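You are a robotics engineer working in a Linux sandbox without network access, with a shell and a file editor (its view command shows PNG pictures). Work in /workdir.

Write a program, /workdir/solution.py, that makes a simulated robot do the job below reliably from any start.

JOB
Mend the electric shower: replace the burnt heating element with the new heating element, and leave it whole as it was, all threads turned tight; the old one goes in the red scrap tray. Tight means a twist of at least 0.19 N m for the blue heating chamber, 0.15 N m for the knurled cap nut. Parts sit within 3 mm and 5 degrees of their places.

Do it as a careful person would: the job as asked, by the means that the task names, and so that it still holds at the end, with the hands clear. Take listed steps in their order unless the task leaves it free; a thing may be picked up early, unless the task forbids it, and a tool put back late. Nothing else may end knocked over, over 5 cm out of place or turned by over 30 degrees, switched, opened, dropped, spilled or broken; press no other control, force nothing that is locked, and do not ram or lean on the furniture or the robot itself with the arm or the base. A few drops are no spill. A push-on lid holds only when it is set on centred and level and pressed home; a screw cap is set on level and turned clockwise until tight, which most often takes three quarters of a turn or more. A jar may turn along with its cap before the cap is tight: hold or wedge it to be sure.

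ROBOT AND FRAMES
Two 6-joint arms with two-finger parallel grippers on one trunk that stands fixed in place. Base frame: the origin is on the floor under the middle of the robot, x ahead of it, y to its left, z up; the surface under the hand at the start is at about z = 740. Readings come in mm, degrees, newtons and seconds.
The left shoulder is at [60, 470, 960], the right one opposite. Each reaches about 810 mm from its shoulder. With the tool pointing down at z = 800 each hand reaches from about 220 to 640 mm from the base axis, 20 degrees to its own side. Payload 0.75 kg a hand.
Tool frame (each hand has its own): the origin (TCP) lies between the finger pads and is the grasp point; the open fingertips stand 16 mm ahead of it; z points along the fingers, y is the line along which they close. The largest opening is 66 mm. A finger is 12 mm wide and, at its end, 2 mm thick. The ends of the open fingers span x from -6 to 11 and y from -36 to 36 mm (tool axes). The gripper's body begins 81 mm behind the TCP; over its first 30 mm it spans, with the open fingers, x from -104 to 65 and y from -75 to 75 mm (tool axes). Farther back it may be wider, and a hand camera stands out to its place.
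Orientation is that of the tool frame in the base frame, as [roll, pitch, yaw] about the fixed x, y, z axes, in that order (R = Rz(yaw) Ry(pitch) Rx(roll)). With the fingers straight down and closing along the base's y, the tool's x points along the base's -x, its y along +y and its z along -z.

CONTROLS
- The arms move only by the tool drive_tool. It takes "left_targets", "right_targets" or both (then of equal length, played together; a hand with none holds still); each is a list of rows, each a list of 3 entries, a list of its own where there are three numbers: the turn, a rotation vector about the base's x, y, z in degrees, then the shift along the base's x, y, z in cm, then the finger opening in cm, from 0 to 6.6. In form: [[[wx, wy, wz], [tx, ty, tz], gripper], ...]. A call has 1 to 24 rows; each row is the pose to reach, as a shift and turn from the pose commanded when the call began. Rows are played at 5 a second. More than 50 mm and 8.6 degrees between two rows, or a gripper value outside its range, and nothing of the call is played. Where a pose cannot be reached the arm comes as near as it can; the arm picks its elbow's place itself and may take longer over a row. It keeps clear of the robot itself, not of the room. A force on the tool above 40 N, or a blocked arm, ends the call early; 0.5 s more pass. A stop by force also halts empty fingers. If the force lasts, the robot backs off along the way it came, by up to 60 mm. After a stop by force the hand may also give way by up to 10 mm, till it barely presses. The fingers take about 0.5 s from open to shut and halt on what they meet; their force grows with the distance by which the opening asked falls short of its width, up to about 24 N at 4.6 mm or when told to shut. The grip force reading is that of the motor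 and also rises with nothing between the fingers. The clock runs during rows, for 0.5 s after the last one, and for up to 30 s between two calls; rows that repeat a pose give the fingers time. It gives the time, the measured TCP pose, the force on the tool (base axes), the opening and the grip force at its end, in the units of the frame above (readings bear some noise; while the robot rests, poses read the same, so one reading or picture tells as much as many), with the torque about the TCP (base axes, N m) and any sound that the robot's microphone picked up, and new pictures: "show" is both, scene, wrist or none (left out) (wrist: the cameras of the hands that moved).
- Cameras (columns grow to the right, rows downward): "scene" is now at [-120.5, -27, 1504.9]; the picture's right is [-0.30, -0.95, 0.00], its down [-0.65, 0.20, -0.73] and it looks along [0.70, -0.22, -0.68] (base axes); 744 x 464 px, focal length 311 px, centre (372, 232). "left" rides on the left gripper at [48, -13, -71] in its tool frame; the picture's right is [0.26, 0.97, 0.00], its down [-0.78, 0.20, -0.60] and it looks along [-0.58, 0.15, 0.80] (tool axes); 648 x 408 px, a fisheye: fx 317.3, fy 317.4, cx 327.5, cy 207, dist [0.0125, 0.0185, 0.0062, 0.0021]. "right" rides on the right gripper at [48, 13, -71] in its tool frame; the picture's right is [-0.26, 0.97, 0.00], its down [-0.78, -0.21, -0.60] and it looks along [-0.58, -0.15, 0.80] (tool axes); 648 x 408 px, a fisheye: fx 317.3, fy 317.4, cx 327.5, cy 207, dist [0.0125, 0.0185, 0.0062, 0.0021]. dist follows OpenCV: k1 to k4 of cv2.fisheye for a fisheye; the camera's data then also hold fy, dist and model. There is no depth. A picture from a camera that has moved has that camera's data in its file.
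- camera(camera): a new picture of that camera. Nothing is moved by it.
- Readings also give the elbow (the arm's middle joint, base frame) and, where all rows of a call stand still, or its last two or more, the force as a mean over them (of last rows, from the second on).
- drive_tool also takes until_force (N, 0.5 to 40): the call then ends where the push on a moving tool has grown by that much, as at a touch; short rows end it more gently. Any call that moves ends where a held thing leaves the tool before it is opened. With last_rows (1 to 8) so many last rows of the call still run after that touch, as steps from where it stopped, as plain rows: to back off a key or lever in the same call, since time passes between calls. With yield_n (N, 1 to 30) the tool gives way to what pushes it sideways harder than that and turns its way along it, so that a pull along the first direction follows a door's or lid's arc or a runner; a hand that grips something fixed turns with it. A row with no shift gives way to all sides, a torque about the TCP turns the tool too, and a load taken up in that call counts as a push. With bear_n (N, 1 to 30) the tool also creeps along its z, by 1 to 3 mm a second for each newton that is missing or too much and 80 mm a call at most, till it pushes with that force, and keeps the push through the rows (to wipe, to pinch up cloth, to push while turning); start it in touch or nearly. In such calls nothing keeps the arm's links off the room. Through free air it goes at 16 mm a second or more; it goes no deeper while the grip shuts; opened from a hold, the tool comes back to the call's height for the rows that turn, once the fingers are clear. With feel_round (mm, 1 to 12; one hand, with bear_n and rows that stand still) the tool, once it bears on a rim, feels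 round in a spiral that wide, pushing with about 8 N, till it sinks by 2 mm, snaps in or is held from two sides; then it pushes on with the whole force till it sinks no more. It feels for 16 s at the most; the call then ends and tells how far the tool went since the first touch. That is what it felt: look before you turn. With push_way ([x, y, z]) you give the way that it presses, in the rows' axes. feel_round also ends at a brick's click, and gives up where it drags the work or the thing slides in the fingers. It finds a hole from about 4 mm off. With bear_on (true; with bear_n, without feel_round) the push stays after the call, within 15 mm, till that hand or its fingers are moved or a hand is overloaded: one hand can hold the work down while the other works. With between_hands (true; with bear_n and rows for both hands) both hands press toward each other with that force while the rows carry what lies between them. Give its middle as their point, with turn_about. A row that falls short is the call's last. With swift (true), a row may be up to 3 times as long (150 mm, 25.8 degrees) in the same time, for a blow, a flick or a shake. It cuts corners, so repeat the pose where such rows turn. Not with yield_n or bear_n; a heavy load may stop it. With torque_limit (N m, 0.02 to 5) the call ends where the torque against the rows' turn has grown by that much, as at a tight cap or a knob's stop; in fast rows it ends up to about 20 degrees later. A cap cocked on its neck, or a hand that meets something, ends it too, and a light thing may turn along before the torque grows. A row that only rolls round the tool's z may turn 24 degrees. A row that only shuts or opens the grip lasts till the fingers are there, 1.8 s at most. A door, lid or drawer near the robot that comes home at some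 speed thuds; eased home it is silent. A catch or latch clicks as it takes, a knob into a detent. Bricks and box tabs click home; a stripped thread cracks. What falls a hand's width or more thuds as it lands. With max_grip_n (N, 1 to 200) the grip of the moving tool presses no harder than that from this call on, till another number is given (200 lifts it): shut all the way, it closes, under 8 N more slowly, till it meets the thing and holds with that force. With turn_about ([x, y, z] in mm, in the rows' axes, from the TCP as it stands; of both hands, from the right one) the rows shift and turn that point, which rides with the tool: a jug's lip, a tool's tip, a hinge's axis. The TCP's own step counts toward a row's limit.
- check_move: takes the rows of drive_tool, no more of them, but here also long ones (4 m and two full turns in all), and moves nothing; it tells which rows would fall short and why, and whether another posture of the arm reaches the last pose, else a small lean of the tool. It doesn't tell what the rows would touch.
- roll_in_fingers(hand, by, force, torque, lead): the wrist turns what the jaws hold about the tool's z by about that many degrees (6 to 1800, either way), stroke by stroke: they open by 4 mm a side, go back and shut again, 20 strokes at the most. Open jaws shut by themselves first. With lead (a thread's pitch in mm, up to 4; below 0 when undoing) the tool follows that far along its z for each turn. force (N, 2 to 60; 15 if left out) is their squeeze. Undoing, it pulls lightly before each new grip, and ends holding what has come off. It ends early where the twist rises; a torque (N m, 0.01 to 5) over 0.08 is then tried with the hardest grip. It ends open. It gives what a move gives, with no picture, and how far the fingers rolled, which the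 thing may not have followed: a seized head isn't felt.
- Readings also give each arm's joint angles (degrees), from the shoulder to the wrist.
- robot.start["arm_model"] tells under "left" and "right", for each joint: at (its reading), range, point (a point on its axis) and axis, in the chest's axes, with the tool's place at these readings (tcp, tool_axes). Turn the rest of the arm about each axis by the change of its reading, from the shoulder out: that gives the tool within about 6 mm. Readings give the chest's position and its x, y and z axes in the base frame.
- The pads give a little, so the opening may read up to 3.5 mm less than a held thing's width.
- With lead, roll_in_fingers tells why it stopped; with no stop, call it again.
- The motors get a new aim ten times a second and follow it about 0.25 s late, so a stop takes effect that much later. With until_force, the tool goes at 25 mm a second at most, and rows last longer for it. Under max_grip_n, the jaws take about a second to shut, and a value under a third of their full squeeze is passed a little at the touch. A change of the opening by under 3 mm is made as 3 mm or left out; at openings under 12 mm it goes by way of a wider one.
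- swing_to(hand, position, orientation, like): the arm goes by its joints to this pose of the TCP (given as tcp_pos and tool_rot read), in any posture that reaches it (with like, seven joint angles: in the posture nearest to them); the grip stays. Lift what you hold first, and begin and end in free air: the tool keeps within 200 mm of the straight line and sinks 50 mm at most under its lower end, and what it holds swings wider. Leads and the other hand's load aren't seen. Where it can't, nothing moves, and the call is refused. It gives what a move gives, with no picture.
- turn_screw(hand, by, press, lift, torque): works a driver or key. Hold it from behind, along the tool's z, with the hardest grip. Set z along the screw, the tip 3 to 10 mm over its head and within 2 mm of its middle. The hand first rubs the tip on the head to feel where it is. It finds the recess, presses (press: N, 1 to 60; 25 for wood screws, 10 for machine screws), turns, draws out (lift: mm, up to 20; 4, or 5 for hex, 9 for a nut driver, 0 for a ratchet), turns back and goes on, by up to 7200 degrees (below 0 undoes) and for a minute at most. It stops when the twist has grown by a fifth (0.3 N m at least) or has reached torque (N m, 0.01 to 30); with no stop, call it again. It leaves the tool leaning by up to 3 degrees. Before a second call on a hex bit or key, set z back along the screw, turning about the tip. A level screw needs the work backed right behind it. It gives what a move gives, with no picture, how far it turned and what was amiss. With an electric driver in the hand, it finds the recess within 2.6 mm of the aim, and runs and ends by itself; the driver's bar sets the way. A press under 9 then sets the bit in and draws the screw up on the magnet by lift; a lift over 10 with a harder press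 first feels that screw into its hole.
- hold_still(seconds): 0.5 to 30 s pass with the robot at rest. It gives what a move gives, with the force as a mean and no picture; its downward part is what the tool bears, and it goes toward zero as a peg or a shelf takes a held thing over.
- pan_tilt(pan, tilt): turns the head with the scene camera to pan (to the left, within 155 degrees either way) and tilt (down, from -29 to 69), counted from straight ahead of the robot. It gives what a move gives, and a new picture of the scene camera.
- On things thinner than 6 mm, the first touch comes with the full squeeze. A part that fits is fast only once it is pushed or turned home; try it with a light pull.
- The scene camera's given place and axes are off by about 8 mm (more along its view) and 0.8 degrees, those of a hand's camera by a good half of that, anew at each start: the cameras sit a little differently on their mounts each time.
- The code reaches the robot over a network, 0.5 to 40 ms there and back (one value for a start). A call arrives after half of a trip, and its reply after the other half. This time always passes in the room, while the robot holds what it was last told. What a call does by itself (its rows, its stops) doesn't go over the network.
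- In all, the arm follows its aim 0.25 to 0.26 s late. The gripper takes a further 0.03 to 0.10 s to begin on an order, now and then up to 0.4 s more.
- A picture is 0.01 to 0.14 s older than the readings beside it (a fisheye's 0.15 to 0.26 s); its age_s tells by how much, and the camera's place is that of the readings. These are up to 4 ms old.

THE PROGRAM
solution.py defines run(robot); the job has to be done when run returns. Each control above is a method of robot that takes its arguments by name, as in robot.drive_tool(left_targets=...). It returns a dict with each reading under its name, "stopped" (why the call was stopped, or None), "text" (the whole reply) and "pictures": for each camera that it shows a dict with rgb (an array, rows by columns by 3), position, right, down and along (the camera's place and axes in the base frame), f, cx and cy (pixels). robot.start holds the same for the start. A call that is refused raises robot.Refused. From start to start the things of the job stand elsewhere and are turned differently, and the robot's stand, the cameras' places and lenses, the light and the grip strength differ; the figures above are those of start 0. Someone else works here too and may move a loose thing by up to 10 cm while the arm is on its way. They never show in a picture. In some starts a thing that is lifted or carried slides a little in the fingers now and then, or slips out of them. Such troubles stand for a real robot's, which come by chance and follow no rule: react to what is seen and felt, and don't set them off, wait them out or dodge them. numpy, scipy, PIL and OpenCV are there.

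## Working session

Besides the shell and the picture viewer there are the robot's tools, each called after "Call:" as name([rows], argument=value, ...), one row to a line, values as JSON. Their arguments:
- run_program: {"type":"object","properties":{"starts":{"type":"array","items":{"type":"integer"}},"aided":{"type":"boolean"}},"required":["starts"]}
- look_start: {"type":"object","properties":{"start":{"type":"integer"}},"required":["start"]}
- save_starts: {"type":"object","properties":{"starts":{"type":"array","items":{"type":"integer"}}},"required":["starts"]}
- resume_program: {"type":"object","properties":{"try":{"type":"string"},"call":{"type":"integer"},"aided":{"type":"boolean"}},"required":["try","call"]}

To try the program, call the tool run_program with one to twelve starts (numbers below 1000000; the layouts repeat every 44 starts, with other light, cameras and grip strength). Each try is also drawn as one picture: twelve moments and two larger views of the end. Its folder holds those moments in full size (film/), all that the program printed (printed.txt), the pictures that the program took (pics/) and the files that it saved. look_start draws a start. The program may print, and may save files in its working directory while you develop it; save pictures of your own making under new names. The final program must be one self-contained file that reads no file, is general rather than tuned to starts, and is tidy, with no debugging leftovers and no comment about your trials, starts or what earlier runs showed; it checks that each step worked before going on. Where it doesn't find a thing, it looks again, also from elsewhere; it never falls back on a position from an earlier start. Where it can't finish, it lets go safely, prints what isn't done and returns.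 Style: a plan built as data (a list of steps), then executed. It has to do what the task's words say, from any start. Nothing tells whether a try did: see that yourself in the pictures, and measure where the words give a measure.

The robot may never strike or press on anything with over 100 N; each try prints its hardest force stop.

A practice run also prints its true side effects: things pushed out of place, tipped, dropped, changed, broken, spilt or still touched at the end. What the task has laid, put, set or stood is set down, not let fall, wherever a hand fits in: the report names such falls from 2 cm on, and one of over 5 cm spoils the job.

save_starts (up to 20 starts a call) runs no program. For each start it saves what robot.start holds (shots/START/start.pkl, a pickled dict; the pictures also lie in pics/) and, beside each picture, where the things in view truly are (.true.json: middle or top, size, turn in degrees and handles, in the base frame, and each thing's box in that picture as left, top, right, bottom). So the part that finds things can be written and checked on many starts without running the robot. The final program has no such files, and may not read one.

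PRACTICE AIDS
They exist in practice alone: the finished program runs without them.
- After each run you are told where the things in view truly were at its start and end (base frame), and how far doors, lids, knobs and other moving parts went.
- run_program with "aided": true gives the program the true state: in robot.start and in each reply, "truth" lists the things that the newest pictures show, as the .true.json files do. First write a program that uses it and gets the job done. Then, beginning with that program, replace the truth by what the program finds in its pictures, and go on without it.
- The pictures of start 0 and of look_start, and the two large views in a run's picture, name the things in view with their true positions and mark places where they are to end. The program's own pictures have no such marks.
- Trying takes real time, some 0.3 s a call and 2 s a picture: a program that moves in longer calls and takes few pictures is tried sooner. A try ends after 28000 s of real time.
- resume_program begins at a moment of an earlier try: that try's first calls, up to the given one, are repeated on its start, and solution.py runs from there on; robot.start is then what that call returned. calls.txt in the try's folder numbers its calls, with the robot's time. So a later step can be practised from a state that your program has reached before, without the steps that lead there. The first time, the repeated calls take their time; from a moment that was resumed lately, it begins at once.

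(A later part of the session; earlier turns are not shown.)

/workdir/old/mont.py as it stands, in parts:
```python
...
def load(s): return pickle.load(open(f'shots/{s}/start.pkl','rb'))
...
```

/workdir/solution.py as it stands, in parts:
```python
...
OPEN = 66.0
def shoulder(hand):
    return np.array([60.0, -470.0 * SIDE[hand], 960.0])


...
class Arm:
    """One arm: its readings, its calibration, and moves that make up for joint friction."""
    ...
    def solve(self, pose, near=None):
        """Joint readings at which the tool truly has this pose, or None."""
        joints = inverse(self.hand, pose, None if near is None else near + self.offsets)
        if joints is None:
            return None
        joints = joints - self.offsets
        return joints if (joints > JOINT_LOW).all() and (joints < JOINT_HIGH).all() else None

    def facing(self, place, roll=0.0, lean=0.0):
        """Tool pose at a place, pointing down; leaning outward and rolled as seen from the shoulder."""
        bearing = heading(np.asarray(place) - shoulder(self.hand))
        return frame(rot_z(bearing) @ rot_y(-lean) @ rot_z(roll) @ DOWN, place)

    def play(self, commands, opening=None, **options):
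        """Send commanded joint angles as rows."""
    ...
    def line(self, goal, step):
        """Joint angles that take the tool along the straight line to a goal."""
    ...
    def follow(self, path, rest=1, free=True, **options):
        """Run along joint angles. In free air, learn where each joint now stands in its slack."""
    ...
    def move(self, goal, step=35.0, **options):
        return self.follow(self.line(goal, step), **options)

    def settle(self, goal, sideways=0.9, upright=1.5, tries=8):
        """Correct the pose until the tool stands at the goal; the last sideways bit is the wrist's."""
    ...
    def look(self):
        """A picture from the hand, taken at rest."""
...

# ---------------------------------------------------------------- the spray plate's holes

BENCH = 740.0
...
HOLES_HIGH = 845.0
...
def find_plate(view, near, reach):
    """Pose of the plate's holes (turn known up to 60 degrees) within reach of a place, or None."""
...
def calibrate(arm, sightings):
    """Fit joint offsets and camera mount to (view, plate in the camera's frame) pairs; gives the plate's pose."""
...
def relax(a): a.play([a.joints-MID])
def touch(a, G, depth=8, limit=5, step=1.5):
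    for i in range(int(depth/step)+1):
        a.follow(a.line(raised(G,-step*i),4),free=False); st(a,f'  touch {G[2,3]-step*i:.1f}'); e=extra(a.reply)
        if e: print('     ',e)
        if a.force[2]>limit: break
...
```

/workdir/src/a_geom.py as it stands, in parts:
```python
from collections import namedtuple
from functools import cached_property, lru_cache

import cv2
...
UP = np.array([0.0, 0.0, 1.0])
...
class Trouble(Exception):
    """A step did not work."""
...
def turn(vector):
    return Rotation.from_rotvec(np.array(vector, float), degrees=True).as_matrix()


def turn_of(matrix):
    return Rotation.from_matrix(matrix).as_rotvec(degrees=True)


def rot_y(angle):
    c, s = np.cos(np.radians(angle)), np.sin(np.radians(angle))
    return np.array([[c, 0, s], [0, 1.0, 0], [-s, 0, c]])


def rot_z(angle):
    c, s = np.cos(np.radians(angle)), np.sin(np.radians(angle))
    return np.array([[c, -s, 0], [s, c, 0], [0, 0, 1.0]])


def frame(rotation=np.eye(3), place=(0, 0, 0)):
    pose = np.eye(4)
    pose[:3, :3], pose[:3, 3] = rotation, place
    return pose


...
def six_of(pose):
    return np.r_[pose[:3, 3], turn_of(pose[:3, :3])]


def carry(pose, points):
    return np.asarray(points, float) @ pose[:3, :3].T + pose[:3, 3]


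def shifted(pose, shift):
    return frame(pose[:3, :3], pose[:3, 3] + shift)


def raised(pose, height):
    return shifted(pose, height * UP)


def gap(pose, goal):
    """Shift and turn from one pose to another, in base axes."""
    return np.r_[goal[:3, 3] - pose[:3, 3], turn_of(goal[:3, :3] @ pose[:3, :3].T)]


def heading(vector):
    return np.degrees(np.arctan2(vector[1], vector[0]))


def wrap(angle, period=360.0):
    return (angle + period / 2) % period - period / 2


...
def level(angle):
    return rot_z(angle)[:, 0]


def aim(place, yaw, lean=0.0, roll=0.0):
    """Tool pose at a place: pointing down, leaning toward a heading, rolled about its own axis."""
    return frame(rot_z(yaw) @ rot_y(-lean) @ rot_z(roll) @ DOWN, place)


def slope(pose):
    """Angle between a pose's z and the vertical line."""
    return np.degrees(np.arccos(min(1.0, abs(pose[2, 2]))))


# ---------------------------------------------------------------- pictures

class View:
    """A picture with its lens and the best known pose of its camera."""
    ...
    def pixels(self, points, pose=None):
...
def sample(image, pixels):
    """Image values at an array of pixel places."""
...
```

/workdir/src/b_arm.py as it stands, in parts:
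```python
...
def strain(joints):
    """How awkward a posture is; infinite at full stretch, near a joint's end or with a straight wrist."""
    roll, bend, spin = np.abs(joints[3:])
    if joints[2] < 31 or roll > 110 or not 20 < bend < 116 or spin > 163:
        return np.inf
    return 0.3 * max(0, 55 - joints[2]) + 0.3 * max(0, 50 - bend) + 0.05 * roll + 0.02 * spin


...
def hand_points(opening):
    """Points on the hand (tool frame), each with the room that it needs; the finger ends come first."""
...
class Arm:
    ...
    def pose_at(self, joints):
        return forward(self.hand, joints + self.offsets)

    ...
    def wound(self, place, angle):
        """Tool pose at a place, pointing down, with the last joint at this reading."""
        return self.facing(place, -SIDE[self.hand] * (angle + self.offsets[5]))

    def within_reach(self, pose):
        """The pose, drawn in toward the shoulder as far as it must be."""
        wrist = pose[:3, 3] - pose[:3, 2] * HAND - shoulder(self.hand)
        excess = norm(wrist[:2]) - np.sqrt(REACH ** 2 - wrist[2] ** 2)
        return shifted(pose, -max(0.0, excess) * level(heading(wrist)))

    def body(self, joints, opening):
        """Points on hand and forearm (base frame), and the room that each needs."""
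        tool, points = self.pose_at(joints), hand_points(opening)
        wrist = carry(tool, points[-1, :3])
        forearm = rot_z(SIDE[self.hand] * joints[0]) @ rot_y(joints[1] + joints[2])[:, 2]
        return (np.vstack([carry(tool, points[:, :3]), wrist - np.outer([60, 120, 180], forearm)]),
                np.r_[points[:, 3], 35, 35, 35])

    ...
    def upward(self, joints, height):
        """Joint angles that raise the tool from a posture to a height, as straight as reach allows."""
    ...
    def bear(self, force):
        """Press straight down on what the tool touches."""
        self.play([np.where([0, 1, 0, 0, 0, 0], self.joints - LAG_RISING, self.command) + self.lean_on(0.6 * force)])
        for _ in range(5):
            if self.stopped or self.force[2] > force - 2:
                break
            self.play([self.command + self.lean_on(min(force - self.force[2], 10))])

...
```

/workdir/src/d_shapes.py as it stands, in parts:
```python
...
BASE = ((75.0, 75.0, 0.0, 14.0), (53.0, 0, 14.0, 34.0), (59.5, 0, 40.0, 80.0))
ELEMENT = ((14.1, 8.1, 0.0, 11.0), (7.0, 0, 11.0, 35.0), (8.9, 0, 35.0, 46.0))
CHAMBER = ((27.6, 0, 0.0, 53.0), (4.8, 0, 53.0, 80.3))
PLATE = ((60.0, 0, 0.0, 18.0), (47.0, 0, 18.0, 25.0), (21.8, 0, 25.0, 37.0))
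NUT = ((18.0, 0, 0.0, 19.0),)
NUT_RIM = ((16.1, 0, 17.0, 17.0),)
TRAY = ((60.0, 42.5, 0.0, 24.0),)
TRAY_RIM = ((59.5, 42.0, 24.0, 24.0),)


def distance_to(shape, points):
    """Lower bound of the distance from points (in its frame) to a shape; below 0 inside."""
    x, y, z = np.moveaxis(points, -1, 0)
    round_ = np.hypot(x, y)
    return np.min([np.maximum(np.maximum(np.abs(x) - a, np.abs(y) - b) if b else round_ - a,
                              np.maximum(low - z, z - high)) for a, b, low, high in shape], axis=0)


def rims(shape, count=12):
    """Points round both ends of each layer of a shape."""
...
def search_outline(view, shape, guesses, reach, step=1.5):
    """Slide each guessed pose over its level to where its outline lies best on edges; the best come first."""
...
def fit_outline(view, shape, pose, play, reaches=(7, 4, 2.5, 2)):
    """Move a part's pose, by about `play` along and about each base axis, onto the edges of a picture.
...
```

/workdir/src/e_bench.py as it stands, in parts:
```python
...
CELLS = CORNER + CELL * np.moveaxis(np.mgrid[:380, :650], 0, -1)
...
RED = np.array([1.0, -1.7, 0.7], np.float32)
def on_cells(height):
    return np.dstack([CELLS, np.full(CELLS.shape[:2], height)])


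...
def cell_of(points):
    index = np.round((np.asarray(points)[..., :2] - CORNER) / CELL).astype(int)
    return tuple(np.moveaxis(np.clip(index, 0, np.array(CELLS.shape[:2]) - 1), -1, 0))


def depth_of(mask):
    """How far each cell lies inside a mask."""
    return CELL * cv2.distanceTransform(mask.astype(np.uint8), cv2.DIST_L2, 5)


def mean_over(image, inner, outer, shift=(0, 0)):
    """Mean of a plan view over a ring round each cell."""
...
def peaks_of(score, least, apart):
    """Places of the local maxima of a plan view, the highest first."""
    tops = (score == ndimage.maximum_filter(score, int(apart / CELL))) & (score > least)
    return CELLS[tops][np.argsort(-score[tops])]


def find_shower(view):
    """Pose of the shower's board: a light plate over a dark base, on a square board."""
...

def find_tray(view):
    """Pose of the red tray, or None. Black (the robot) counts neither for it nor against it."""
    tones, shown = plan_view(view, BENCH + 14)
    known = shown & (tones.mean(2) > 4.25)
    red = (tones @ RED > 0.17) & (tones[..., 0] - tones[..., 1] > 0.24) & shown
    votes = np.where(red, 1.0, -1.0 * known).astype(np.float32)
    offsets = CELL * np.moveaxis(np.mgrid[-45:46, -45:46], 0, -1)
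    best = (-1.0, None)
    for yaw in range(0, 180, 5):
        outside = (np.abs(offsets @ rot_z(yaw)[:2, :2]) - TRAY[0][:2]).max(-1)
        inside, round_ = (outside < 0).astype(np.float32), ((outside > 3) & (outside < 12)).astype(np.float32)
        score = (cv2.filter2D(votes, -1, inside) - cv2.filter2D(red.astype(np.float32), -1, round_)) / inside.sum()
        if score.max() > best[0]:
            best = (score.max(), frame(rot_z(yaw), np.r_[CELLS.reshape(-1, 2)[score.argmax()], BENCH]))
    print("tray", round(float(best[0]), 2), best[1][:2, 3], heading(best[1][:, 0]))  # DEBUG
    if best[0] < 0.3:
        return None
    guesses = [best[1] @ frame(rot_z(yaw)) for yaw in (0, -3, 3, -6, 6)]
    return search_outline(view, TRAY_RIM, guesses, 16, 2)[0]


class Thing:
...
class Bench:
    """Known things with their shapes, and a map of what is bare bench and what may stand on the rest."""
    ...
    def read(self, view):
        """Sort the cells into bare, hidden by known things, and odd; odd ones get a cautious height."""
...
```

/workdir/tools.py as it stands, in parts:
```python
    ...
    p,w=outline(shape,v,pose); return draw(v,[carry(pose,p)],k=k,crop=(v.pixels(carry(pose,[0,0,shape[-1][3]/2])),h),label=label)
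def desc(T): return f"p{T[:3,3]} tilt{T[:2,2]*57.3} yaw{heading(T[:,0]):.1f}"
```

```bash
cd /workdir && python3 - <<'E'
s=open('src/e_bench.py').read()
s=s.rstrip('\n')+'''

    def forget(self, place, radius):
        """An odd patch has turned out to be a known thing."""
        self.heights[norm(CELLS - place[:2], axis=2) < radius] = 0

    def spots(self, radius, near, but):
        """Free places for a thing of this radius, each with a cost: roomy ones near a place come cheap."""
        places = on_cells(BENCH)[::9, ::9][self.bare[::9, ::9]]
        room = np.min([depth_of(self.bare)[cell_of(places)]]
                      + [self.room(places + height * UP, but) for height in (5, 50)], axis=0) - radius
        costs = norm(places - near, axis=1) / 15 + 0.7 * np.maximum(0, 40 - room)
        return list(zip(costs[room > 8], places[room > 8]))

    def patches(self, radius, tone, near):
        """Places of odd patches of about this size, the likeliest by tone and nearness first."""
        amount = mean_over(self.odd, 0, radius)
        places = peaks_of(amount - mean_over(self.odd, radius + 4, radius + 12), 0.15, 2 * radius)
        tones = mean_over(self.tones * self.odd[..., None], 0, radius)[cell_of(places)] / amount[cell_of(places)][:, None]
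        costs = (norm((tones - tone) * [1, 1, 1], axis=1) + 4 * np.abs((tones - tone) @ RED)
                 + norm(places - near[:2], axis=1) / 500 + 1 - mean_over(self.bare, radius + 6, radius + 20)[cell_of(places)])
        print("patches", [(p, round(float(c), 2), t) for c, p, t in sorted(zip(costs, places, tones), key=lambda x: x[0])[:3]])  # DEBUG
        return [np.r_[place, BENCH] for place in places[np.argsort(costs)]]


'''
open('src/e_bench.py','w').write(s)
E
cat > src/f_parts.py <<'E'
# ---------------------------------------------------------------- the parts and the ways to grip them

# The tool's pose is given in the part's frame. A low grip is taken with the finger ends on the bench.
Grip = namedtuple("Grip", "cost tool opening width low")


class Part(Thing):
    """A part of the shower. Heights count from its foot; `seat` is that foot's height over the bench.

    Coming down, it meets its counterpart `meets` over the seat; `tone` is its colour against the bench's."""

    rests = (np.eye(3),)
    yaws = (0,)
    off_centre = 0.0
    pitch = turns = 0

    def __init__(self, name, shape, seat, meets, grip, width, tone, edges=None):
        super().__init__(name, shape)
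        self.seat, self.meets, self.grip, self.width, self.tone = seat, meets, grip, width, np.array(tone)
        self.edges, self.length = edges or shape, shape[-1][3]
        self.radius = max(np.hypot(a, b) for a, b, _, _ in shape)
        self.bulk = np.vstack([rims(shape), rims(shape, 6) * [0.5, 0.5, 1]])
        self.fitted, self.hold, self.last_seen = False, None, None

    @property
    def upright(self):
        return self.pose[2, 2] > 0.9

    def middle(self, pose=None):
        return carry(self.pose if pose is None else pose, [0, 0, self.length / 2])

    def rested(self, axes, place):
        """Its pose with these axes when it rests on a level, its middle over a place on that level."""
        foot = place - axes[:, 2] * self.length / 2
        return frame(axes, np.r_[foot[:2], place[2] - (rims(self.shape, 24) @ axes[2]).min()])

    def rest_poses(self, place):
        return [self.rested(rot_z(yaw) @ axes, place) for axes in self.rests
                for yaw in (self.yaws if axes[2, 2] > 0.9 else range(0, 360, 12))]

    def sight(self, view, guesses, reach, play):
        """The pose near one of the guesses that a view bears out, or None."""
        near = search_outline(view, self.edges, guesses, reach) if reach else guesses
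        fits = [fit_outline(view, self.edges, pose, play) + (pose,) for pose in near[:4]]
        quality, pose, guess = max(fits, key=lambda fit: fit[0], default=(0, None, None))
        print("   sight", self.name, [round(fit[0], 2) for fit in fits], desc(pose))  # DEBUG
        return (pose, guess) if quality > 0.42 else (None, None)

    def sight_at_rest(self, view, guesses, reach, tilt):
        """The same for a part that rests: its attitude is that of the guess, turned about the vertical."""
        pose, guess = self.sight(view, guesses, reach, [3, 3, 1 + 2 * tilt, tilt, tilt, 8])
        if pose is None:
            return None
        axes = rot_z(turn_of(pose[:3, :3] @ guess[:3, :3].T)[2]) @ guess[:3, :3]
        return frame(axes, self.middle(pose) - axes[:, 2] * self.length / 2)

    def top_grips(self, leans=(0,)):
        return [Grip(0.35 * lean + 3 * self.off_centre * abs(level(yaw)[0]),
                     aim([0, 0, self.grip], yaw, lean) @ frame(place=(-self.off_centre, 0, 0)),
                     min(self.width + 20, OPEN), self.width, False) for lean in leans for yaw in range(0, 360, 15)]

    def low_grip(self, cost, at, opening, width, lean, side=0, roll=0, swing=0):
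        """Grip of the lying part at a point of its axis, the tool leaning toward its foot unless swung round."""
        yaw, point = heading(-self.pose[:, 2]) + swing, carry(self.pose, [0, 0, at])
        axes = turn(side * level(yaw)) @ aim(point, yaw, lean, roll)[:3, :3]
        tool = frame(axes, point - 2.5 * axes[:, 0])
        sunk = carry(self.pose, self.bulk)[:, 2].min() - carry(tool, hand_points(opening)[:8, :3])[:, 2].min()
        return Grip(cost + 0.8 * abs(side), inv(self.pose) @ shifted(tool, axes[:, 2] * sunk / axes[2, 2]), opening, width, True)


class Screwed(Part):
    def __init__(self, *details, pitch, turns, tight, **more):
        super().__init__(*details, **more)
        self.pitch, self.turns, self.tight = pitch, turns, tight


class Plate(Part):
    HOLES_AT = frame(place=(0, 0, 24.0))

    def sight(self, view, guesses, reach, play):
        guess = guesses[0]
        holes = find_plate(view, (guess @ self.HOLES_AT)[:3, 3], reach + 10)
        if holes is None:
            return None, None
        yaw = heading(guess[:, 0]) - heading(holes[:, 0])
        print("   sight", self.name, desc(holes @ frame(rot_z(yaw - wrap(yaw, 60))) @ inv(self.HOLES_AT)))  # DEBUG
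        return holes @ frame(rot_z(yaw - wrap(yaw, 60))) @ inv(self.HOLES_AT), guess


class Element(Part):
    rests = (rot_y(88.7) @ rot_z(90), np.eye(3), rot_y(96.4))
    yaws = range(0, 180, 12)
    off_centre = 2.0

    def flat_grips(self):
        """Across the coil, or end to end."""
        leans = [(lean, roll) for lean in (0, -15, 15, -30, 30, -40, 40) for roll in (0, 180)]
        return ([self.low_grip(0.3 * abs(lean) + (36 - opening) / 2, 24, opening, 14, lean, side, roll)
                 for lean, roll in leans for side in (0, -12, 12) for opening in (36.0, 26.0)]
                + [self.low_grip(0.3 * abs(lean) + 10, 23, OPEN, 45, lean, 0, roll, 90) for lean, roll in leans])

    def slanted_grips(self):
        """At the knob and half way round, so that the other half stands the element up."""
        return [self.low_grip(0.4 * (45 - lean), 40.5, 38.0, 17, lean) for lean in (45, 41)]


E
cat > src/g_hands.py <<'E'
# ---------------------------------------------------------------- finding, taking and setting down

# A way to move a part: by which arm and grips, to which (cost, pose) goals, and what each goal costs later on.
Route = namedtuple("Route", "cost arm grips goals later", defaults=(None,))
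HOVER = 30.0


class Hands:
    """Both arms at the bench, with what is known of the things on it."""

    def __init__(self, robot, parts):
        self.robot = robot
        self.left, self.right = self.arms = Arm(robot, "left"), Arm(robot, "right")
        self.base, self.tray = Thing("shower", BASE), Thing("tray", TRAY)
        self.bench = Bench([self.base, self.tray] + parts)
        self.scene_shift = np.zeros(3)

    # ---- planning

    def room(self, arm, joints, opening, but=()):
        """Least spare room round the hand, and least height of the hand over the bench (finger ends aside)."""
        points, needs = arm.body(joints, opening)
        return (self.bench.room(points, but) - needs).min(), (points[24:, 2] - needs[24:]).min() - BENCH

    def rate(self, arm, tool, opening, but=(), back=HOVER * UP):
        """Cost of going to a pose by way of a hover; infinite if either cannot be had."""
        postures = [arm.solve(pose) for pose in (tool, shifted(tool, back))]
        if any(joints is None or strain(joints) == np.inf for joints in postures):
            return np.inf
        room, height = self.room(arm, postures[0], opening, but)
        if min(room, height) >= 0:
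            room = min(room, self.room(arm, postures[1], opening, but)[0])
        return np.inf if min(room, height) < 0 else strain(postures[0]) + 2 * max(0, 10 - room) + max(0, 10 - height)

    def rate_grip(self, arm, part, pose, grip):
        tool = pose @ grip.tool
        return grip.cost + self.rate(arm, tool, grip.opening, [part], -HOVER * tool[:3, 2])

    def best_goal(self, route, part, hold, opening):
        """The cheapest goal of a route for a part that is held so; (infinity, None) if there is none."""
        best, but = (np.inf, None), [part, self.tray] if route.later == self.in_tray else [part]
        for cost, pose in sorted(route.goals, key=lambda goal: goal[0]):
            if cost + 10 > best[0]:
                break
            cost += self.rate(route.arm, pose @ inv(hold), opening, but)
            if cost < best[0] and route.later:
                cost += route.later(pose)
            if cost < best[0]:
                best = (cost, pose)
        return best

    def in_tray(self, pose):
        return 0.0

    def choose(self, part, routes):
        """The cheapest route and grip by which a part gets from where it is to a goal, or (None, None)."""
        best = (np.inf, None, None)
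        for route in routes:
            least, failed = min((cost for cost, _ in route.goals), default=np.inf), set()
            for cost, grip in sorted(((route.cost + self.rate_grip(route.arm, part, part.pose, grip), grip)
                                      for grip in route.grips), key=lambda option: option[0]):
                attitude = tuple(np.round((route.goals[0][1] @ grip.tool)[2, :3], 1)) if route.goals else ()
                if cost + 8 >= best[0] or least == np.inf:
                    break
                if attitude in failed:
                    continue
                cost += self.best_goal(route, part, inv(grip.tool), grip.opening)[0] - least
                if len(route.goals) > 2:
                    failed.add(attitude)
                if cost < best[0]:
                    best = (cost, route, grip)
        print("   choose", part.name, round(best[0], 1), best[1] and (best[1].arm.hand, best[1].cost, desc(part.pose @ best[2].tool), best[2].opening))  # DEBUG
        return best[1:]

    def placings(self, part, axes, spots=None):
        """Goals that rest a part in an attitude on free spots, turned any way."""
        if spots is None:
            spots = self.bench.spots(part.radius if axes[2, 2] > 0.9 else part.length / 2 + 5, self.base.pose[:3, 3], [part])
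        poses = [part.rested(rot_z(yaw) @ axes, np.zeros(3)) for yaw in range(0, 360, 20)]
        return [(cost, shifted(pose, spot)) for cost, spot in spots for pose in poses]

    def cheapest_grip(self, arm, part, grips):
        """Tells for a goal what taking the part up from there would cost."""
        return lambda pose: min(self.rate_grip(arm, part, pose, grip) for grip in grips)

    # ---- moving

    def check(self, arm):
        """Raise Trouble if the last move was stopped or the hand has lost its load."""
        stopped, part = arm.stopped, arm.load
        if stopped:
            arm.relax()
        if part and arm.width < 6:
            part.last_seen, arm.load = arm.pose[:3, 3], None
            raise Trouble(f"the {part.name} slipped from the fingers")
        if stopped:
            raise Trouble(f"the {arm.hand} arm was {stopped}")

    def travel(self, arm, goal):
        """Go up as far as needed to clear everything, across, and down to a pose."""
        end = arm.solve(goal)
        if end is None:
            raise Trouble(f"the {arm.hand} arm cannot reach {goal[:3, 3].round()}")

        def clear(joints):
            room = self.room(arm, joints, arm.width // 6 * 6 + 6)[0]
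            points = carry(arm.pose_at(joints), hand_points(OPEN)[:8, :3])
            if arm.load:
                points = np.vstack([points, carry(arm.pose_at(joints) @ arm.load.hold, arm.load.bulk)])
                room = min(room, self.bench.room(points[8:]).min())
            return min(room, points[:, 2].min() - BENCH) > 16

        for height in np.arange(min(arm.pose[2, 3], goal[2, 3]), 1100, 20):
            up, down = arm.upward(arm.joints, height), arm.upward(end, height)[::-1]
            across = arm.across(up[-1], down[0])
            if all(map(clear, np.linspace(up[-1], down[0], 2 * len(across)))):
                break
        arm.follow((up + across[1:] + down[1:])[1:])
        self.check(arm)
        if norm(gap(arm.pose, goal)[:3]) > 4:
            arm.move(goal)
            self.check(arm)
        if norm(gap(arm.pose, goal)[:3]) > 10:
            raise Trouble(f"the {arm.hand} arm is held up on its way")

    def park(self, arm):
        pose = arm.facing(shoulder(arm.hand) + [260, 0, 120])
        if norm(gap(arm.pose, pose)[:3]) > 20:
            self.travel(arm, pose)

    def reach_out(self, arm, goal):
        self.park(self.right if arm is self.left else self.left)
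        self.travel(arm, goal)

    # ---- looking

    def scene(self, reply):
        view = View(reply["pictures"]["scene"])
        view.pose = shifted(view.given, self.scene_shift)
        keep(view)  # DEBUG
        return view

    def survey(self):
        """With both arms out of the way, find the tray anew and map the bench."""
        for arm in self.arms:
            self.park(arm)
        view = self.scene(self.robot.camera(camera="scene"))
        self.tray.pose = find_tray(view)
        self.bench.read(view)

    def view_of(self, place, but=()):
        """Bring a hand's camera near a place, with a clear line of sight; gives the arm and its picture."""
        options = []
        for arm, lean, roll in product(self.arms, (0, 15, 30, 45), range(-135, 136, 45)):
            tool = arm.facing(place, roll, lean) @ frame(place=(25, 0, -95))
            cost = self.rate(arm, tool, OPEN, back=0 * UP) + 0.3 * lean + 15 * (arm is self.right)
            if cost < np.inf:
                sight_line = np.linspace(place + 5 * UP, (tool @ arm.mount)[:3, 3], 12)[3:]
                cost += 3 * max(0, 20 - self.bench.room(sight_line, but).min())
                options.append((cost + norm(turn_of(tool[:3, :3].T @ arm.pose[:3, :3])) / 30, arm, tool))
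        if not options:
            return None, None
        _, arm, tool = min(options, key=lambda option: option[0])
        self.reach_out(arm, tool)
        arm.grip(OPEN)
        return arm, arm.look()

    def look_for(self, part, place, reach):
        """Look closely at a place; if the part rests there, note its pose."""
        arm, view = self.view_of(place + 8 * UP, [part])
        if arm is not None:
            part.pose = part.sight_at_rest(view, part.rest_poses(place), reach + 18 * (not arm.calibrated),
                                           1 if arm.calibrated else 3)
        return view if part.pose is not None else None

    def find(self, part):
        """Find a loose part: at the patches that the head camera shows, then where things hide the bench from it."""
        self.survey()
        near = self.base.pose[:3, 3] if part.last_seen is None else part.last_seen
        radius = max(part.radius, part.length / 2)
        for place in self.bench.patches(radius, part.tone, near)[:3]:
            if self.look_for(part, place, 18):
                self.bench.forget(place, radius + 16)
                return
        hidden = on_cells(BENCH)[::25, ::25][(self.bench.hidden & (depth_of(~self.bench.bare) < 70))[::25, ::25]]
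        for place in sorted(hidden[self.bench.room(hidden + 5 * UP) > 3], key=lambda place: norm(place - near))[:6]:
            if self.look_for(part, place, 36):
                return
        raise Trouble(f"the {part.name} is nowhere to be seen")

    def measure_hold(self, arm):
        """See how the part lies in the fingers now; tells whether it could be seen."""
        part, view = arm.load, arm.look()
        self.check(arm)
        guess = arm.pose @ part.hold
        pose = part.sight(view, [guess], 0, [2, 2, 2, 3, 3, 4])[0]
        if pose is None:
            slid = [arm.pose @ frame(rot_y(angle), (0, 0, depth)) @ part.hold
                    for depth in (0, 3, -3, 6, 9) for angle in (0, -6, 6, -12, 12)]
            pose = part.sight(view, slid, 6, [2, 2, 2, 3, 3, 4])[0]
        if pose is not None:
            print("   hold changed by", six_of(inv(arm.pose) @ pose @ inv(part.hold)))  # DEBUG
            part.hold = inv(arm.pose) @ pose
        return pose is not None

    # ---- taking and setting down

    def shut_on(self, arm, part, width):
        if abs(arm.grip(0) - width) > 5:
            raise Trouble(f"the fingers missed the {part.name}")

    def take_hold(self, arm, part):
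        """The part has come loose and now goes with the hand."""
        part.hold, part.pose, part.fitted, arm.load = inv(arm.pose) @ part.pose, None, False, part

    def close_in(self, arm, part, grip):
        """Bring the open fingers round a part, looking at it again on the way, and shut them."""
        def tool(back=0.0):
            return arm.within_reach(part.pose @ grip.tool @ frame(place=(0, 0, -back)))

        planned = part.pose
        for back in (HOVER, ) if arm.calibrated else (2.3 * HOVER, HOVER):
            if back == HOVER and not arm.calibrated:
                arm.move(tool(back))
            else:
                self.reach_out(arm, tool(back))
            view = arm.look()
            guesses = [part.pose @ frame()] + [frame(rot_z(yaw) @ part.pose[:3, :3], part.middle() - rot_z(yaw) @ part.pose[:3, 2] * part.length / 2)
                                               for yaw in (-8, 8) if len(part.yaws) > 1]
            pose = part.sight_at_rest(view, guesses, 30 if back > HOVER else 9, 1 if arm.calibrated else 3)
            if pose is None and not part.fitted:
                part.last_seen, part.pose = part.middle(), None
                raise Trouble(f"the {part.name} is not where it was")
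            if pose is not None:
                part.pose = pose
        if arm.calibrated and norm(part.middle() - part.middle(planned)) > 4 and self.rate_grip(arm, part, part.pose, grip) == np.inf:
            raise Trouble(f"the {part.name} needs another grip")
        arm.grip(grip.opening)
        if grip.low:
            arm.move(raised(tool(), 10), step=12)
            arm.settle(raised(tool(), 10), 1.5, 3, 2)
            if not arm.touch(raised(tool(), -14), tool()[2, 3] + 1, 4) or arm.pose[2, 3] > tool()[2, 3] + 8:
                raise Trouble(f"the fingers did not get down beside the {part.name}")
        else:
            arm.move(tool(), step=5, until_force=12)
            self.check(arm)
            arm.settle(tool())
            arm.relax()
        self.shut_on(arm, part, grip.width)
        part.pose = shifted(part.pose, arm.pose[:3, 1] * (arm.pose[:3, 1] @ (arm.pose[:3, 3] - tool()[:3, 3])))
        if grip.low:
            part.pose = raised(part.pose, arm.pose[2, 3] - tool()[2, 3])
        st(arm, "   gripped")  # DEBUG

    def let_go(self, arm, opening, pose):
        part, arm.load = arm.load, None
        arm.grip(opening)
        part.pose = pose

    def set_down(self, route, part, opening):
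        """Carry the held part to the best goal of a route, lower it till it rests, and let go."""
        arm = route.arm
        goal = self.best_goal(route, part, part.hold, opening)[1]
        if goal is None:
            raise Trouble(f"there is no room for the {part.name}")
        self.reach_out(arm, raised(goal @ inv(part.hold), HOVER))
        if route.later == self.in_tray:
            self.check_tray()
        hold = part.hold
        if self.measure_hold(arm) and arm.solve(raised(goal @ inv(part.hold), 12)) is None:
            part.hold = hold
        tool = goal @ inv(part.hold)
        arm.move(raised(tool, 12 if arm.calibrated else 22), step=12)
        self.check(arm)
        landed = arm.touch(raised(tool, -18), tool[2, 3] + 1, 4)
        st(arm, f"   set down {tool[:3, 3]}")  # DEBUG
        if not landed or arm.pose[2, 3] > tool[2, 3] + (10 if arm.calibrated else 20) or arm.width < 6:
            self.check(arm)
            raise Trouble(f"the {part.name} did not come to rest")
        self.let_go(arm, opening, shifted(goal, (arm.pose[:3, 3] - tool[:3, 3]) * [1, 1, 0]))
        arm.move(arm.within_reach(raised(tool, HOVER + 5)), step=12)
        self.check(arm)

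    def check_tray(self):
        """Make sure that no bench shows where the tray is thought to stand."""
        view = self.scene(self.robot.camera(camera="scene"))
        floor = carry(self.tray.pose, [(x, y, 14) for x in range(-48, 49, 8) for y in range(-30, 31, 6)])
        tones = sample(view.tones, view.pixels(floor))
        other = np.mean(~is_red(tones) & (tones.mean(1) > 4.6))
        print("   tray check", other, np.mean(is_red(tones)))  # DEBUG
        if other > 0.12:
            self.tray.pose = None
            raise Trouble("the tray is not where it was")


E
cat > src/h_job.py <<'E'
# ---------------------------------------------------------------- the job

STROKE_END = 160.0


class Job(Hands):
    """The steps of the repair. Each starts from whatever state the parts are in, so it can be repeated."""

    def __init__(self, robot):
        self.nut = Screwed("cap nut", NUT, 118, 10, 19.5, 34, (-0.1, 0, 0.05), edges=NUT_RIM, pitch=1.5, turns=6, tight=0.28)
        self.plate = Plate("spray plate", PLATE, 81, 27, 41, 42, (0.3, 0.45, 0.55))
        self.chamber = Screwed("heating chamber", CHAMBER, 48, 9, 48, 54, (-0.3, 0.15, 0.45), pitch=3, turns=2, tight=0.32)
        self.burnt = Element("burnt element", ELEMENT, 48, 9, 43, 17, (-0.5, -0.45, -0.4))
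        self.new = Element("new element", ELEMENT, 48, 9, 43, 17, (0.25, 0.35, 0.35))
        self.stack = [self.burnt, self.new, self.chamber, self.plate, self.nut]
        super().__init__(robot, self.stack)
        self.yaws = dict.fromkeys(self.stack, 0.0)

    def seat_of(self, part):
        return frame(rot_z(self.yaws[part]), self.base.pose[:3, 3] + part.seat * UP)

    def clear_of_shower(self, part):
        """How far over its seat a part passes clear of all that is fitted."""
        tops = [other.seat + other.length for other in self.stack if other.fitted and other is not part]
        return max(tops + [BASE[-1][3]]) + 10 - part.seat

    def place_shower(self, pose):
        self.base.pose = pose
        for part in (self.burnt, self.chamber, self.plate, self.nut):
            part.pose, part.fitted = self.seat_of(part), True

    # ---- getting to know the bench

    def find_the_shower(self):
        for arm in self.arms:
            self.park(arm)
        for pan, tilt in ((8, 54), (30, 56), (-15, 50)):
            view = self.scene(self.robot.pan_tilt(pan=pan, tilt=tilt))
            pose = find_shower(view)
            if pose is not None:
                self.place_shower(pose)
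                self.tray.pose = find_tray(view)
                self.bench.read(view)
                return
        raise Trouble("the shower is not in sight")

    def measure_the_shower(self):
        """Look at the plate's holes from several sides: that places the shower and calibrates the left arm."""
        arm, sightings = self.left, []
        centre = np.r_[self.base.pose[:2, 3], HOLES_HIGH]
        for height, roll, lean, side in ((95, 0, 0, 0), (80, -75, 0, 0), (80, 0, 0, 18), (80, 0, 15, 0),
                                         (80, 0, 0, -18), (80, 75, 0, 0), (70, 0, 0, 0)):
            tool = arm.facing(centre + height * UP, roll, lean)
            tool[:3, :3] = turn(side * level(heading(centre - shoulder("left")))) @ tool[:3, :3]
            self.reach_out(arm, arm.within_reach(tool))
            view = arm.look()
            holes = find_plate(view, centre, 45)
            if holes is not None:
                sightings.append((view, inv(view.pose) @ holes))
                centre[:2] = holes[:2, 3] if len(sightings) == 1 else centre[:2]
        if len(sightings) < 5:
            raise Trouble("the spray plate's holes cannot be made out")
        holes = calibrate(arm, sightings)
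        arm.calibrated = True
        self.yaws[self.plate] = heading(holes[:, 0])
        shift = np.r_[holes[:2, 3] - self.base.pose[:2, 3], 0]
        print("shower at", desc(holes), "shift", shift)  # DEBUG
        self.scene_shift += shift
        self.place_shower(shifted(self.base.pose, shift))
        self.survey()

    # ---- loose parts

    def transfer(self, part, routes):
        """Move a part by the best of some routes; gives that route, or None if none can be had."""
        route, grip = self.choose(part, routes)
        if route is not None:
            self.close_in(route.arm, part, grip)
            self.lift(route.arm, part)
            self.set_down(route, part, grip.opening)
        return route

    def lift(self, arm, part):
        """Lift the gripped part straight up; out of the shower, till it is clear of it."""
        start, rise = arm.pose, self.clear_of_shower(part) + part.seat + BENCH - part.pose[2, 3] if part.fitted else 15
        self.take_hold(arm, part)
        arm.move(arm.within_reach(raised(start, min(rise, 16))), step=4)
        self.check(arm)
        if rise > 16:
            arm.move(arm.within_reach(raised(start, rise)), step=10)
            self.check(arm)

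    def stand_ready(self, part, may_wait=False):
        """Get a loose part to stand upright where the left hand can take it from above."""
        for _ in range(5):
            if part.pose is None:
                self.find(part)
            from_above = self.cheapest_grip(self.left, part, part.top_grips()[::2])
            standing = self.placings(part, np.eye(3))
            if part.upright:
                if from_above(part.pose) < np.inf:
                    return
                routes = [Route(0, arm, part.top_grips((0, 20, 40)), standing, from_above) for arm in self.arms]
            else:
                slanted, flat = (self.cheapest_grip(self.left, part, grips)
                                 for grips in (part.slanted_grips()[:1], part.flat_grips()[:12:6]))
                lying = self.placings(part, part.pose[:3, :3])
                routes = [Route(0, self.left, part.slanted_grips(), standing, from_above),
                          Route(25, self.left, part.flat_grips(), lying, slanted),
                          Route(45, self.right, part.flat_grips(), lying, lambda pose: min(slanted(pose), 25 + flat(pose)))]
            if self.transfer(part, routes) is None:
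                if may_wait:
                    return
                part.last_seen, part.pose = part.middle(), None
                raise Trouble(f"no hand can get at the {part.name}")
        raise Trouble(f"the {part.name} will not stand")

    # ---- taking apart

    def regrip(self, part, angle):
        """Open, wind the wrist to an angle, and take the part on its thread again."""
        arm = self.left
        tool = arm.wound(carry(part.pose, [0, 0, part.grip]), angle)
        if norm(gap(arm.pose, tool)[:3]) > 8:
            self.reach_out(arm, arm.within_reach(raised(tool, HOVER)))
            arm.grip(min(part.width + 18, OPEN))
            arm.settle(arm.within_reach(raised(tool, HOVER)), 1.5, 4)
            arm.move(tool, step=5, until_force=12)
        else:
            arm.grip(min(part.width + 18, OPEN))
            arm.roll(angle)
        self.check(arm)
        arm.settle(tool, 1.2, 2.0)
        arm.relax()
        self.shut_on(arm, part, part.width)

    def comes_off(self):
        """A light pull on what the left hand grips."""
        arm = self.left
        start = arm.pose
        arm.follow(arm.line(raised(start, 9), 2.5), free=False, until_force=9)
        st(arm, f"   pulled {arm.pose[2, 3] - start[2, 3]:.1f}")  # DEBUG
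        return arm.pose[2, 3] - start[2, 3] > 4.5

    def unscrew(self, part):
        arm, rise = self.left, part.pitch * 2 * STROKE_END / 360
        for _ in range(part.turns + 5):
            self.regrip(part, -STROKE_END)
            hold = inv(arm.pose) @ part.pose
            arm.roll(STROKE_END, sink=-rise)
            self.check(arm)
            part.pose = raised(part.pose, min(rise, self.seat_of(part)[2, 3] + part.pitch * part.turns - part.pose[2, 3]))
            if self.comes_off():
                part.pose = arm.pose @ hold
                return
        raise Trouble(f"the {part.name} does not come off")

    def take_off(self, part):
        """Take a part off the shower and stand it on the bench."""
        if not part.fitted:
            return
        route = Route(0, self.left, part.top_grips(), self.placings(part, np.eye(3)))
        if not part.pitch:
            if self.transfer(part, [route]) is None:
                raise Trouble(f"there is no room for the {part.name}")
            return
        self.unscrew(part)
        self.lift(self.left, part)
        self.set_down(route, part, min(part.width + 20, OPEN))

    def note_the_socket(self):
        """The burnt element shows how the pins stand."""
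        arm, part, yaws = self.left, self.burnt, []
        for roll in (0, 80, -80):
            self.reach_out(arm, arm.within_reach(arm.facing(part.pose[:3, 3] + 85 * UP, roll)))
            guesses = [part.pose @ frame(rot_z(yaw)) for yaw in range(0, 180, 6)]
            pose = part.sight_at_rest(arm.look(), guesses, 1.5, 0.3)
            yaws += [] if pose is None else [heading(pose[:, 0])]
            for yaw in yaws[:-1]:
                if abs(wrap(yaws[-1] - yaw, 180)) < 6:
                    self.yaws[part] = self.yaws[self.new] = yaw + wrap(yaws[-1] - yaw, 180) / 2
                    part.pose = self.seat_of(part)
                    return
        raise Trouble("the burnt element cannot be made out")

    def scrap(self, part):
        """Put a part in the tray and see that it lies there."""
        for _ in range(4):
            if part.pose is None:
                self.find(part)
            if self.tray.pose is None:
                self.survey()
            if self.tray.pose is None:
                raise Trouble("the tray is not in sight")
            if self.lies_in_tray(part):
                return
            grips = part.top_grips((0, 15, 30, 45, 55)) if part.upright else part.flat_grips()[:84]
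            spots = [(0.25 * abs(x) + 0.6 * abs(y), carry(self.tray.pose, [x, y, TRAY_FLOOR]))
                     for x in (0, -15, 15, -30, 30) for y in (0, -13, 13) if part.upright or abs(x) + 2 * abs(y) < 20]
            axes = part.pose[:3, :3]
            routes = [Route(cost, arm, grips, self.placings(part, axes, spots), self.in_tray)
                      for cost, arm in ((0, self.left), (60, self.right)) if arm is self.left or not part.fitted]
            routes.append(Route(120, self.left, grips, self.placings(part, axes), self.cheapest_grip(self.right, part, grips[:48:3])))
            if self.transfer(part, routes) is None:
                raise Trouble("no hand reaches the tray")
        raise Trouble(f"the {part.name} does not stay in the tray")

    def lies_in_tray(self, part):
        """Where the part is thought to be in the tray, look whether it is."""
        def inside(tray):
            return tray is not None and distance_to(TRAY, carry(inv(tray), part.middle() * [1, 1, 0] + (BENCH + 12) * UP)) < -6

        if not inside(self.tray.pose):
            return False
        part.last_seen = part.middle()
        view = self.look_for(part, np.r_[part.middle()[:2], BENCH + TRAY_FLOOR], 18)
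        if view is None:
            part.pose = None
            raise Trouble(f"the {part.name} is not where it was put")
        if not inside(find_tray(view)):
            self.tray.pose = None
            raise Trouble(f"the {part.name} is beside the tray")
        return True

    # ---- putting together

    def aligned(self, part, seat):
        """Tool pose that has the held part on a seat; for a thread, upright and wound back."""
        if not part.pitch:
            return seat @ inv(part.hold)
        tool = self.left.wound(seat[:3, 3], STROKE_END)
        return shifted(tool, seat[:3, 3] - (tool @ part.hold)[:3, 3])

    def set_on(self, part):
        """Fetch a part and lower it onto its place in the shower; the hand keeps hold of it."""
        arm = self.left
        self.stand_ready(part)
        seats = [(0, self.seat_of(part) @ frame(rot_z(yaw))) for yaw in ((0,) if part is self.plate else (0, 180))]
        route = Route(0, arm, part.top_grips(), [(cost, raised(seat, 1)) for cost, seat in seats],
                      (lambda pose: 0) if part.pitch else None)
        route, grip = self.choose(part, [route])
        if route is None:
            raise Trouble(f"the {part.name} cannot be brought to the shower")
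        seat = raised(self.best_goal(route, part, inv(grip.tool), grip.opening)[1], -1)
        self.close_in(arm, part, grip)
        self.lift(arm, part)
        self.reach_out(arm, arm.within_reach(raised(self.aligned(part, seat), self.clear_of_shower(part))))
        for attempt in range(3):
            if not self.measure_hold(arm) or part.pitch and slope(part.hold) > 4:
                raise Trouble(f"the {part.name} lies askew in the fingers")
            tool = self.aligned(part, seat)
            arm.settle(shifted(tool, (arm.pose[2, 3] - tool[2, 3]) * UP), 1.5, 4, 3)
            arm.move(raised(tool, part.meets + 5), step=5, until_force=10)
            self.check(arm)
            arm.settle(raised(tool, part.meets + 5), 0.6, 2.5)
            st(arm, f"   over {tool[:3, 3]}")  # DEBUG
            due = tool[2, 3] + part.pitch * part.turns
            arm.touch(raised(tool, -4), due, 5)
            st(arm, f"   on {due:.1f}")  # DEBUG
            if arm.pose[2, 3] > due + 3.5 and attempt:
                arm.play([arm.command] * 3, bear_n=8, feel_round=3)
                st(arm, f"   felt")  # DEBUG
            if arm.pose[2, 3] <= due + 3.5 and arm.width > 6:
                return tool
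            arm.move(raised(tool, part.meets + 10), step=6)
            self.check(arm)
        arm.move(arm.within_reach(raised(tool, self.clear_of_shower(part))), step=10)
        raise Trouble(f"the {part.name} does not go on")

    def leave(self, part):
        """Let go of a part that is home, and rise clear of it."""
        arm = self.left
        arm.relax()
        arm.grip(min(part.width + 20, OPEN))
        arm.load, part.pose, part.fitted = None, self.seat_of(part), True
        arm.move(arm.within_reach(arm.wound(part.pose[:3, 3] + (part.grip + HOVER + 5) * UP, arm.joints[5])), step=12)
        self.check(arm)

    def check_seated(self, part, below=1.5, above=2.0):
        """Look whether a fitted part stands centred, level and at its height."""
        seat = self.seat_of(part)
        pose = part.sight(self.left.look(), [seat], 0, [2, 2, 3, 2, 2, 4])[0]
        print("   seated?", None if pose is None else gap(seat, pose))  # DEBUG

    def plug_in(self, part):
        self.set_on(part)
        self.left.bear(24)
        st(self.left, "   pressed")  # DEBUG
        self.leave(part)
        self.check_seated(part)

    def lay_on(self, part):
        self.set_on(part)
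        self.leave(part)
        self.check_seated(part)

    def tighten(self, part):
        """Turn on in small steps till the twist is there; tells whether it came before the wrist's end."""
        arm = self.left
        for _ in range(20):
            if arm.joints[5] < 3 - STROKE_END:
                break
            arm.roll(arm.command[5] - 2.5)
            st(arm, f"   tighten {arm.joints[5]:.1f}")  # DEBUG
            if arm.torque[2] > part.tight:
                return True
        return False

    def screw_on(self, part):
        arm, turned = self.left, 0.0
        if not part.fitted:
            self.set_on(part)
            arm.bear(5)
        for _ in range(part.turns + 6):
            if part.fitted:
                self.regrip(part, STROKE_END)
            start = arm.joints[5]
            brisk = np.clip(start - (part.turns * 360 - 50 - turned), -STROKE_END, start)
            for end, step in ((brisk, 22), (max(brisk - 130, -STROKE_END), 8), (-STROKE_END, 15)):
                if arm.joints[5] - end > 5 and not (arm.stopped and arm.joints[5] < start - 1):
                    arm.roll(end, step, part.pitch * (arm.joints[5] - end) / 360, torque_limit=0.15)
            st(arm, f"   stroke to {arm.joints[5]:.1f}")  # DEBUG
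            tight = bool(arm.stopped) and self.tighten(part)
            turned += start - arm.joints[5]
            if not part.fitted and not tight and self.comes_off():
                raise Trouble(f"the {part.name} did not catch its thread")
            arm.load, part.fitted = None, True
            part.pose = raised(self.seat_of(part), max(0, part.pitch * (part.turns - turned / 360)))
            if tight:
                print("   turned", turned)  # DEBUG
                self.leave(part)
                self.check_seated(part)
                return
        raise Trouble(f"the {part.name} does not come tight")

    # ---- ending

    def clear_hands(self):
        for arm in self.arms:
            self.park(arm)

    def recover(self):
        """Set down what a hand still holds; open the hands and lift them clear."""
        for arm in self.arms:
            part = arm.load
            if part and arm.width > 6:
                pose = arm.pose @ part.hold
                axes = max(part.rests, key=lambda axes: abs(axes[2] @ pose[2, :3]))
                try:
                    self.set_down(Route(0, arm, (), self.placings(part, axes)), part, min(arm.width + 20, OPEN))
                except Trouble as trouble:
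                    print(f"  while setting down: {trouble}")
            elif part:
                part.last_seen, arm.load = arm.pose[:3, 3], None
            elif arm.pose[2, 3] < 1000:
                arm.relax()
                arm.grip(min(max(arm.width + 12, arm.opening), OPEN))
                arm.follow(arm.upward(arm.joints, arm.pose[2, 3] + HOVER))


def run(robot):
    robot = Proxy(robot)  # DEBUG
    job = Job(robot)
    plan = [
        ("find the shower", job.find_the_shower, ()),
        ("measure the shower", job.measure_the_shower, ()),
        ("stand the new element ready", job.stand_ready, (job.new, True)),
        ("take off the cap nut", job.take_off, (job.nut,)),
        ("take off the spray plate", job.take_off, (job.plate,)),
        ("take off the heating chamber", job.take_off, (job.chamber,)),
        ("see how the burnt element sits", job.note_the_socket, ()),
        ("put the burnt element in the scrap tray", job.scrap, (job.burnt,)),
        ("plug in the new element", job.plug_in, (job.new,)),
        ("screw on the heating chamber", job.screw_on, (job.chamber,)),
        ("set on the spray plate", job.lay_on, (job.plate,)),
        ("screw on the cap nut", job.screw_on, (job.nut,)),
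        ("take the hands clear", job.clear_hands, ()),
    ]
    first = resume(job, robot)  # DEBUG
    for number, (title, step, details) in enumerate(plan):
        if number < first: continue  # DEBUG
        checkpoint(job, robot, number, title)  # DEBUG
        for _ in range(5):
            try:
                step(*details)
                print(f"done: {title}")
                break
            except (Trouble, robot.Refused) as trouble:
                print(f"trouble ({title}): {trouble}")
                job.recover()
        else:
            print("not done:", "; ".join(title for title, _, _ in plan[number:]))
            job.clear_hands()
            return
    print(SPENT)  # DEBUG
E
cat > src/dbg.py <<'E'
import pickle, time, os
SPENT = {}
np.set_printoptions(precision=2, suppress=True, linewidth=220)
KEPT = [0]
TAG = ['']
RESUME = None
def keep(view, arm=None):
    KEPT[0] += 1
    d = dict(view.__dict__)
    if arm is not None:
        d.update(hand=arm.hand, offsets=arm.offsets, mount=arm.mount, given_mount=arm.given_mount, truth=arm.reply.get('truth'), t=arm.reply['t'], hold=None if arm.load is None else arm.load.hold)
    print(f'   [v{KEPT[0]:03d}]')
    pickle.dump(d, open(f'v{KEPT[0]:03d}_{TAG[0]}.pkl', 'wb'))
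def desc(T): return '-' if T is None else f"p{T[:3,3]} z{T[:3,2]} yaw{heading(T[:,0]):.1f}"
def st(a, tag=''):
    r = a.reply; P = a.pose
    print(f"{tag} t={r['t']} {a.hand} p{P[:3,3]} tilt{P[:2,2]*57.3} F{a.force} T{a.torque} w{a.width}", (r['stopped'] or '')[:60])
    tru(r)
def extra(r):
    skip = ('t:', 'left_', 'right_', 'chest', 'head pan', 'left joints', 'right joints')
    return ' | '.join(l for l in r['text'].split('\n') if not l.startswith(skip))
LAST = {}
def tru(r):
    for t in r.get('truth') or []:
        if any(n in t['name'] for n in ('nut', 'plate', 'chamber', 'element', 'tray')):
            s = f"{t.get('centre')} yaw {t.get('yaw')} tilt {t.get('tilt')}"
            if LAST.get(t['name']) != s: LAST[t['name']] = s; print('      T', t['name'], s)
def trace(a, n, options):
    r = a.reply; P = a.pose; e = extra(r)
    with open('trace.txt', 'a') as f:
        print(f"#{a.robot.n} t={r['t']} {a.hand[0]} n{n} {options or ''} p{P[:3,3]} z{P[:3,2]} j{np.round(a.joints,1)} lag{a.joints-a.command} F{a.force} T{a.torque} w{a.width} {e}", file=f)
    if e and 'as much as was asked' not in e and 'amount asked' not in e or 'ound' in e.replace('round',''): print('   NOTE', r['t'], e[:250])
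class Proxy:
    """Counts calls so that a try can be resumed."""
    def __init__(s, robot): s.robot, s.n, s.start, s.Refused = robot, 0, robot.start, robot.Refused
    def __getattr__(s, name):
        f = getattr(s.robot, name)
        def g(**k):
            t0 = time.time(); r = f(**k); s.n += 1; s.t = r.get('t')
            e = SPENT.setdefault(name, [0, 0.0]); e[0] += 1; e[1] += round(time.time() - t0, 2)
            return r
        return g
def dump_state(job):
    plain = lambda o, skip: {k: v for k, v in o.__dict__.items() if k not in skip}
    return dict(arms={a.hand: plain(a, ('robot', 'load', 'reply')) for a in job.arms},
                things={t.name: {k: v for k, v in t.__dict__.items() if k in ('pose', 'fitted', 'hold', 'last_seen')} for t in job.bench.things},
                bench=plain(job.bench, ('things', 'tones')), shift=job.scene_shift, yaws={p.name: y for p, y in job.yaws.items()})
def put_state(job, d):
    for a in job.arms: a.__dict__.update(d['arms'][a.hand])
    for t in job.bench.things: t.__dict__.update(d['things'][t.name])
    job.bench.__dict__.update(d['bench']); job.scene_shift = d['shift']
    for p in job.yaws: job.yaws[p] = d['yaws'][p.name]
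def checkpoint(job, robot, number, title):
    TAG[0] = f's{number:02d}'
    pickle.dump(dict(dump_state(job), n=robot.n, kept=KEPT[0], number=number), open(f'state_{number:02d}.pkl', 'wb'))
    print(f'=== {number} {title}: call {robot.n} t={robot.__dict__.get("t")} cpu={time.process_time():.0f}')
def resume(job, robot):
    if RESUME is None: return 0
    d = pickle.load(open(RESUME, 'rb')); put_state(job, d); robot.n = d['n']; KEPT[0] = d['kept']
    return d['number']
E
cat > mk.sh <<'E'
#!/bin/bash
# mk.sh [state file to resume from]
cat src/[a-z]_*.py src/dbg.py > solution.py
[ -n "$1" ] && echo "RESUME = '/workdir/$1'" >> solution.py
python3 -c "import ast;ast.parse(open('solution.py').read())"
E
python3 - <<'E'
s=open('/workdir/src/a_geom.py').read()
s=s.replace('from functools import cached_property, lru_cache','from functools import cached_property, lru_cache\nfrom itertools import product')
open('/workdir/src/a_geom.py','w').write(s)
s=open('/workdir/src/e_bench.py').read()
s=s.replace('''def find_tray(view):''','''def is_red(tones):
    return (tones @ RED > 0.17) & (tones[..., 0] - tones[..., 1] > 0.24)


def find_tray(view):''').replace("red = (tones @ RED > 0.17) & (tones[..., 0] - tones[..., 1] > 0.24) & shown","red = is_red(tones) & shown")
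open('/workdir/src/e_bench.py','w').write(s)
s=open('/workdir/src/d_shapes.py').read()
s=s.replace("TRAY_RIM = ((59.5, 42.0, 24.0, 24.0),)\n","TRAY_RIM = ((59.5, 42.0, 24.0, 24.0),)\nTRAY_FLOOR = 4.0\n")
open('/workdir/src/d_shapes.py','w').write(s)
s=open('/workdir/tools.py').read()
s=s.replace('''def desc(T): return f"p{T[:3,3]} tilt{T[:2,2]*57.3} yaw{heading(T[:,0]):.1f}"\n''','')
open('/workdir/tools.py','w').write(s)
E
./mk.sh
```

```text
(no output)
```

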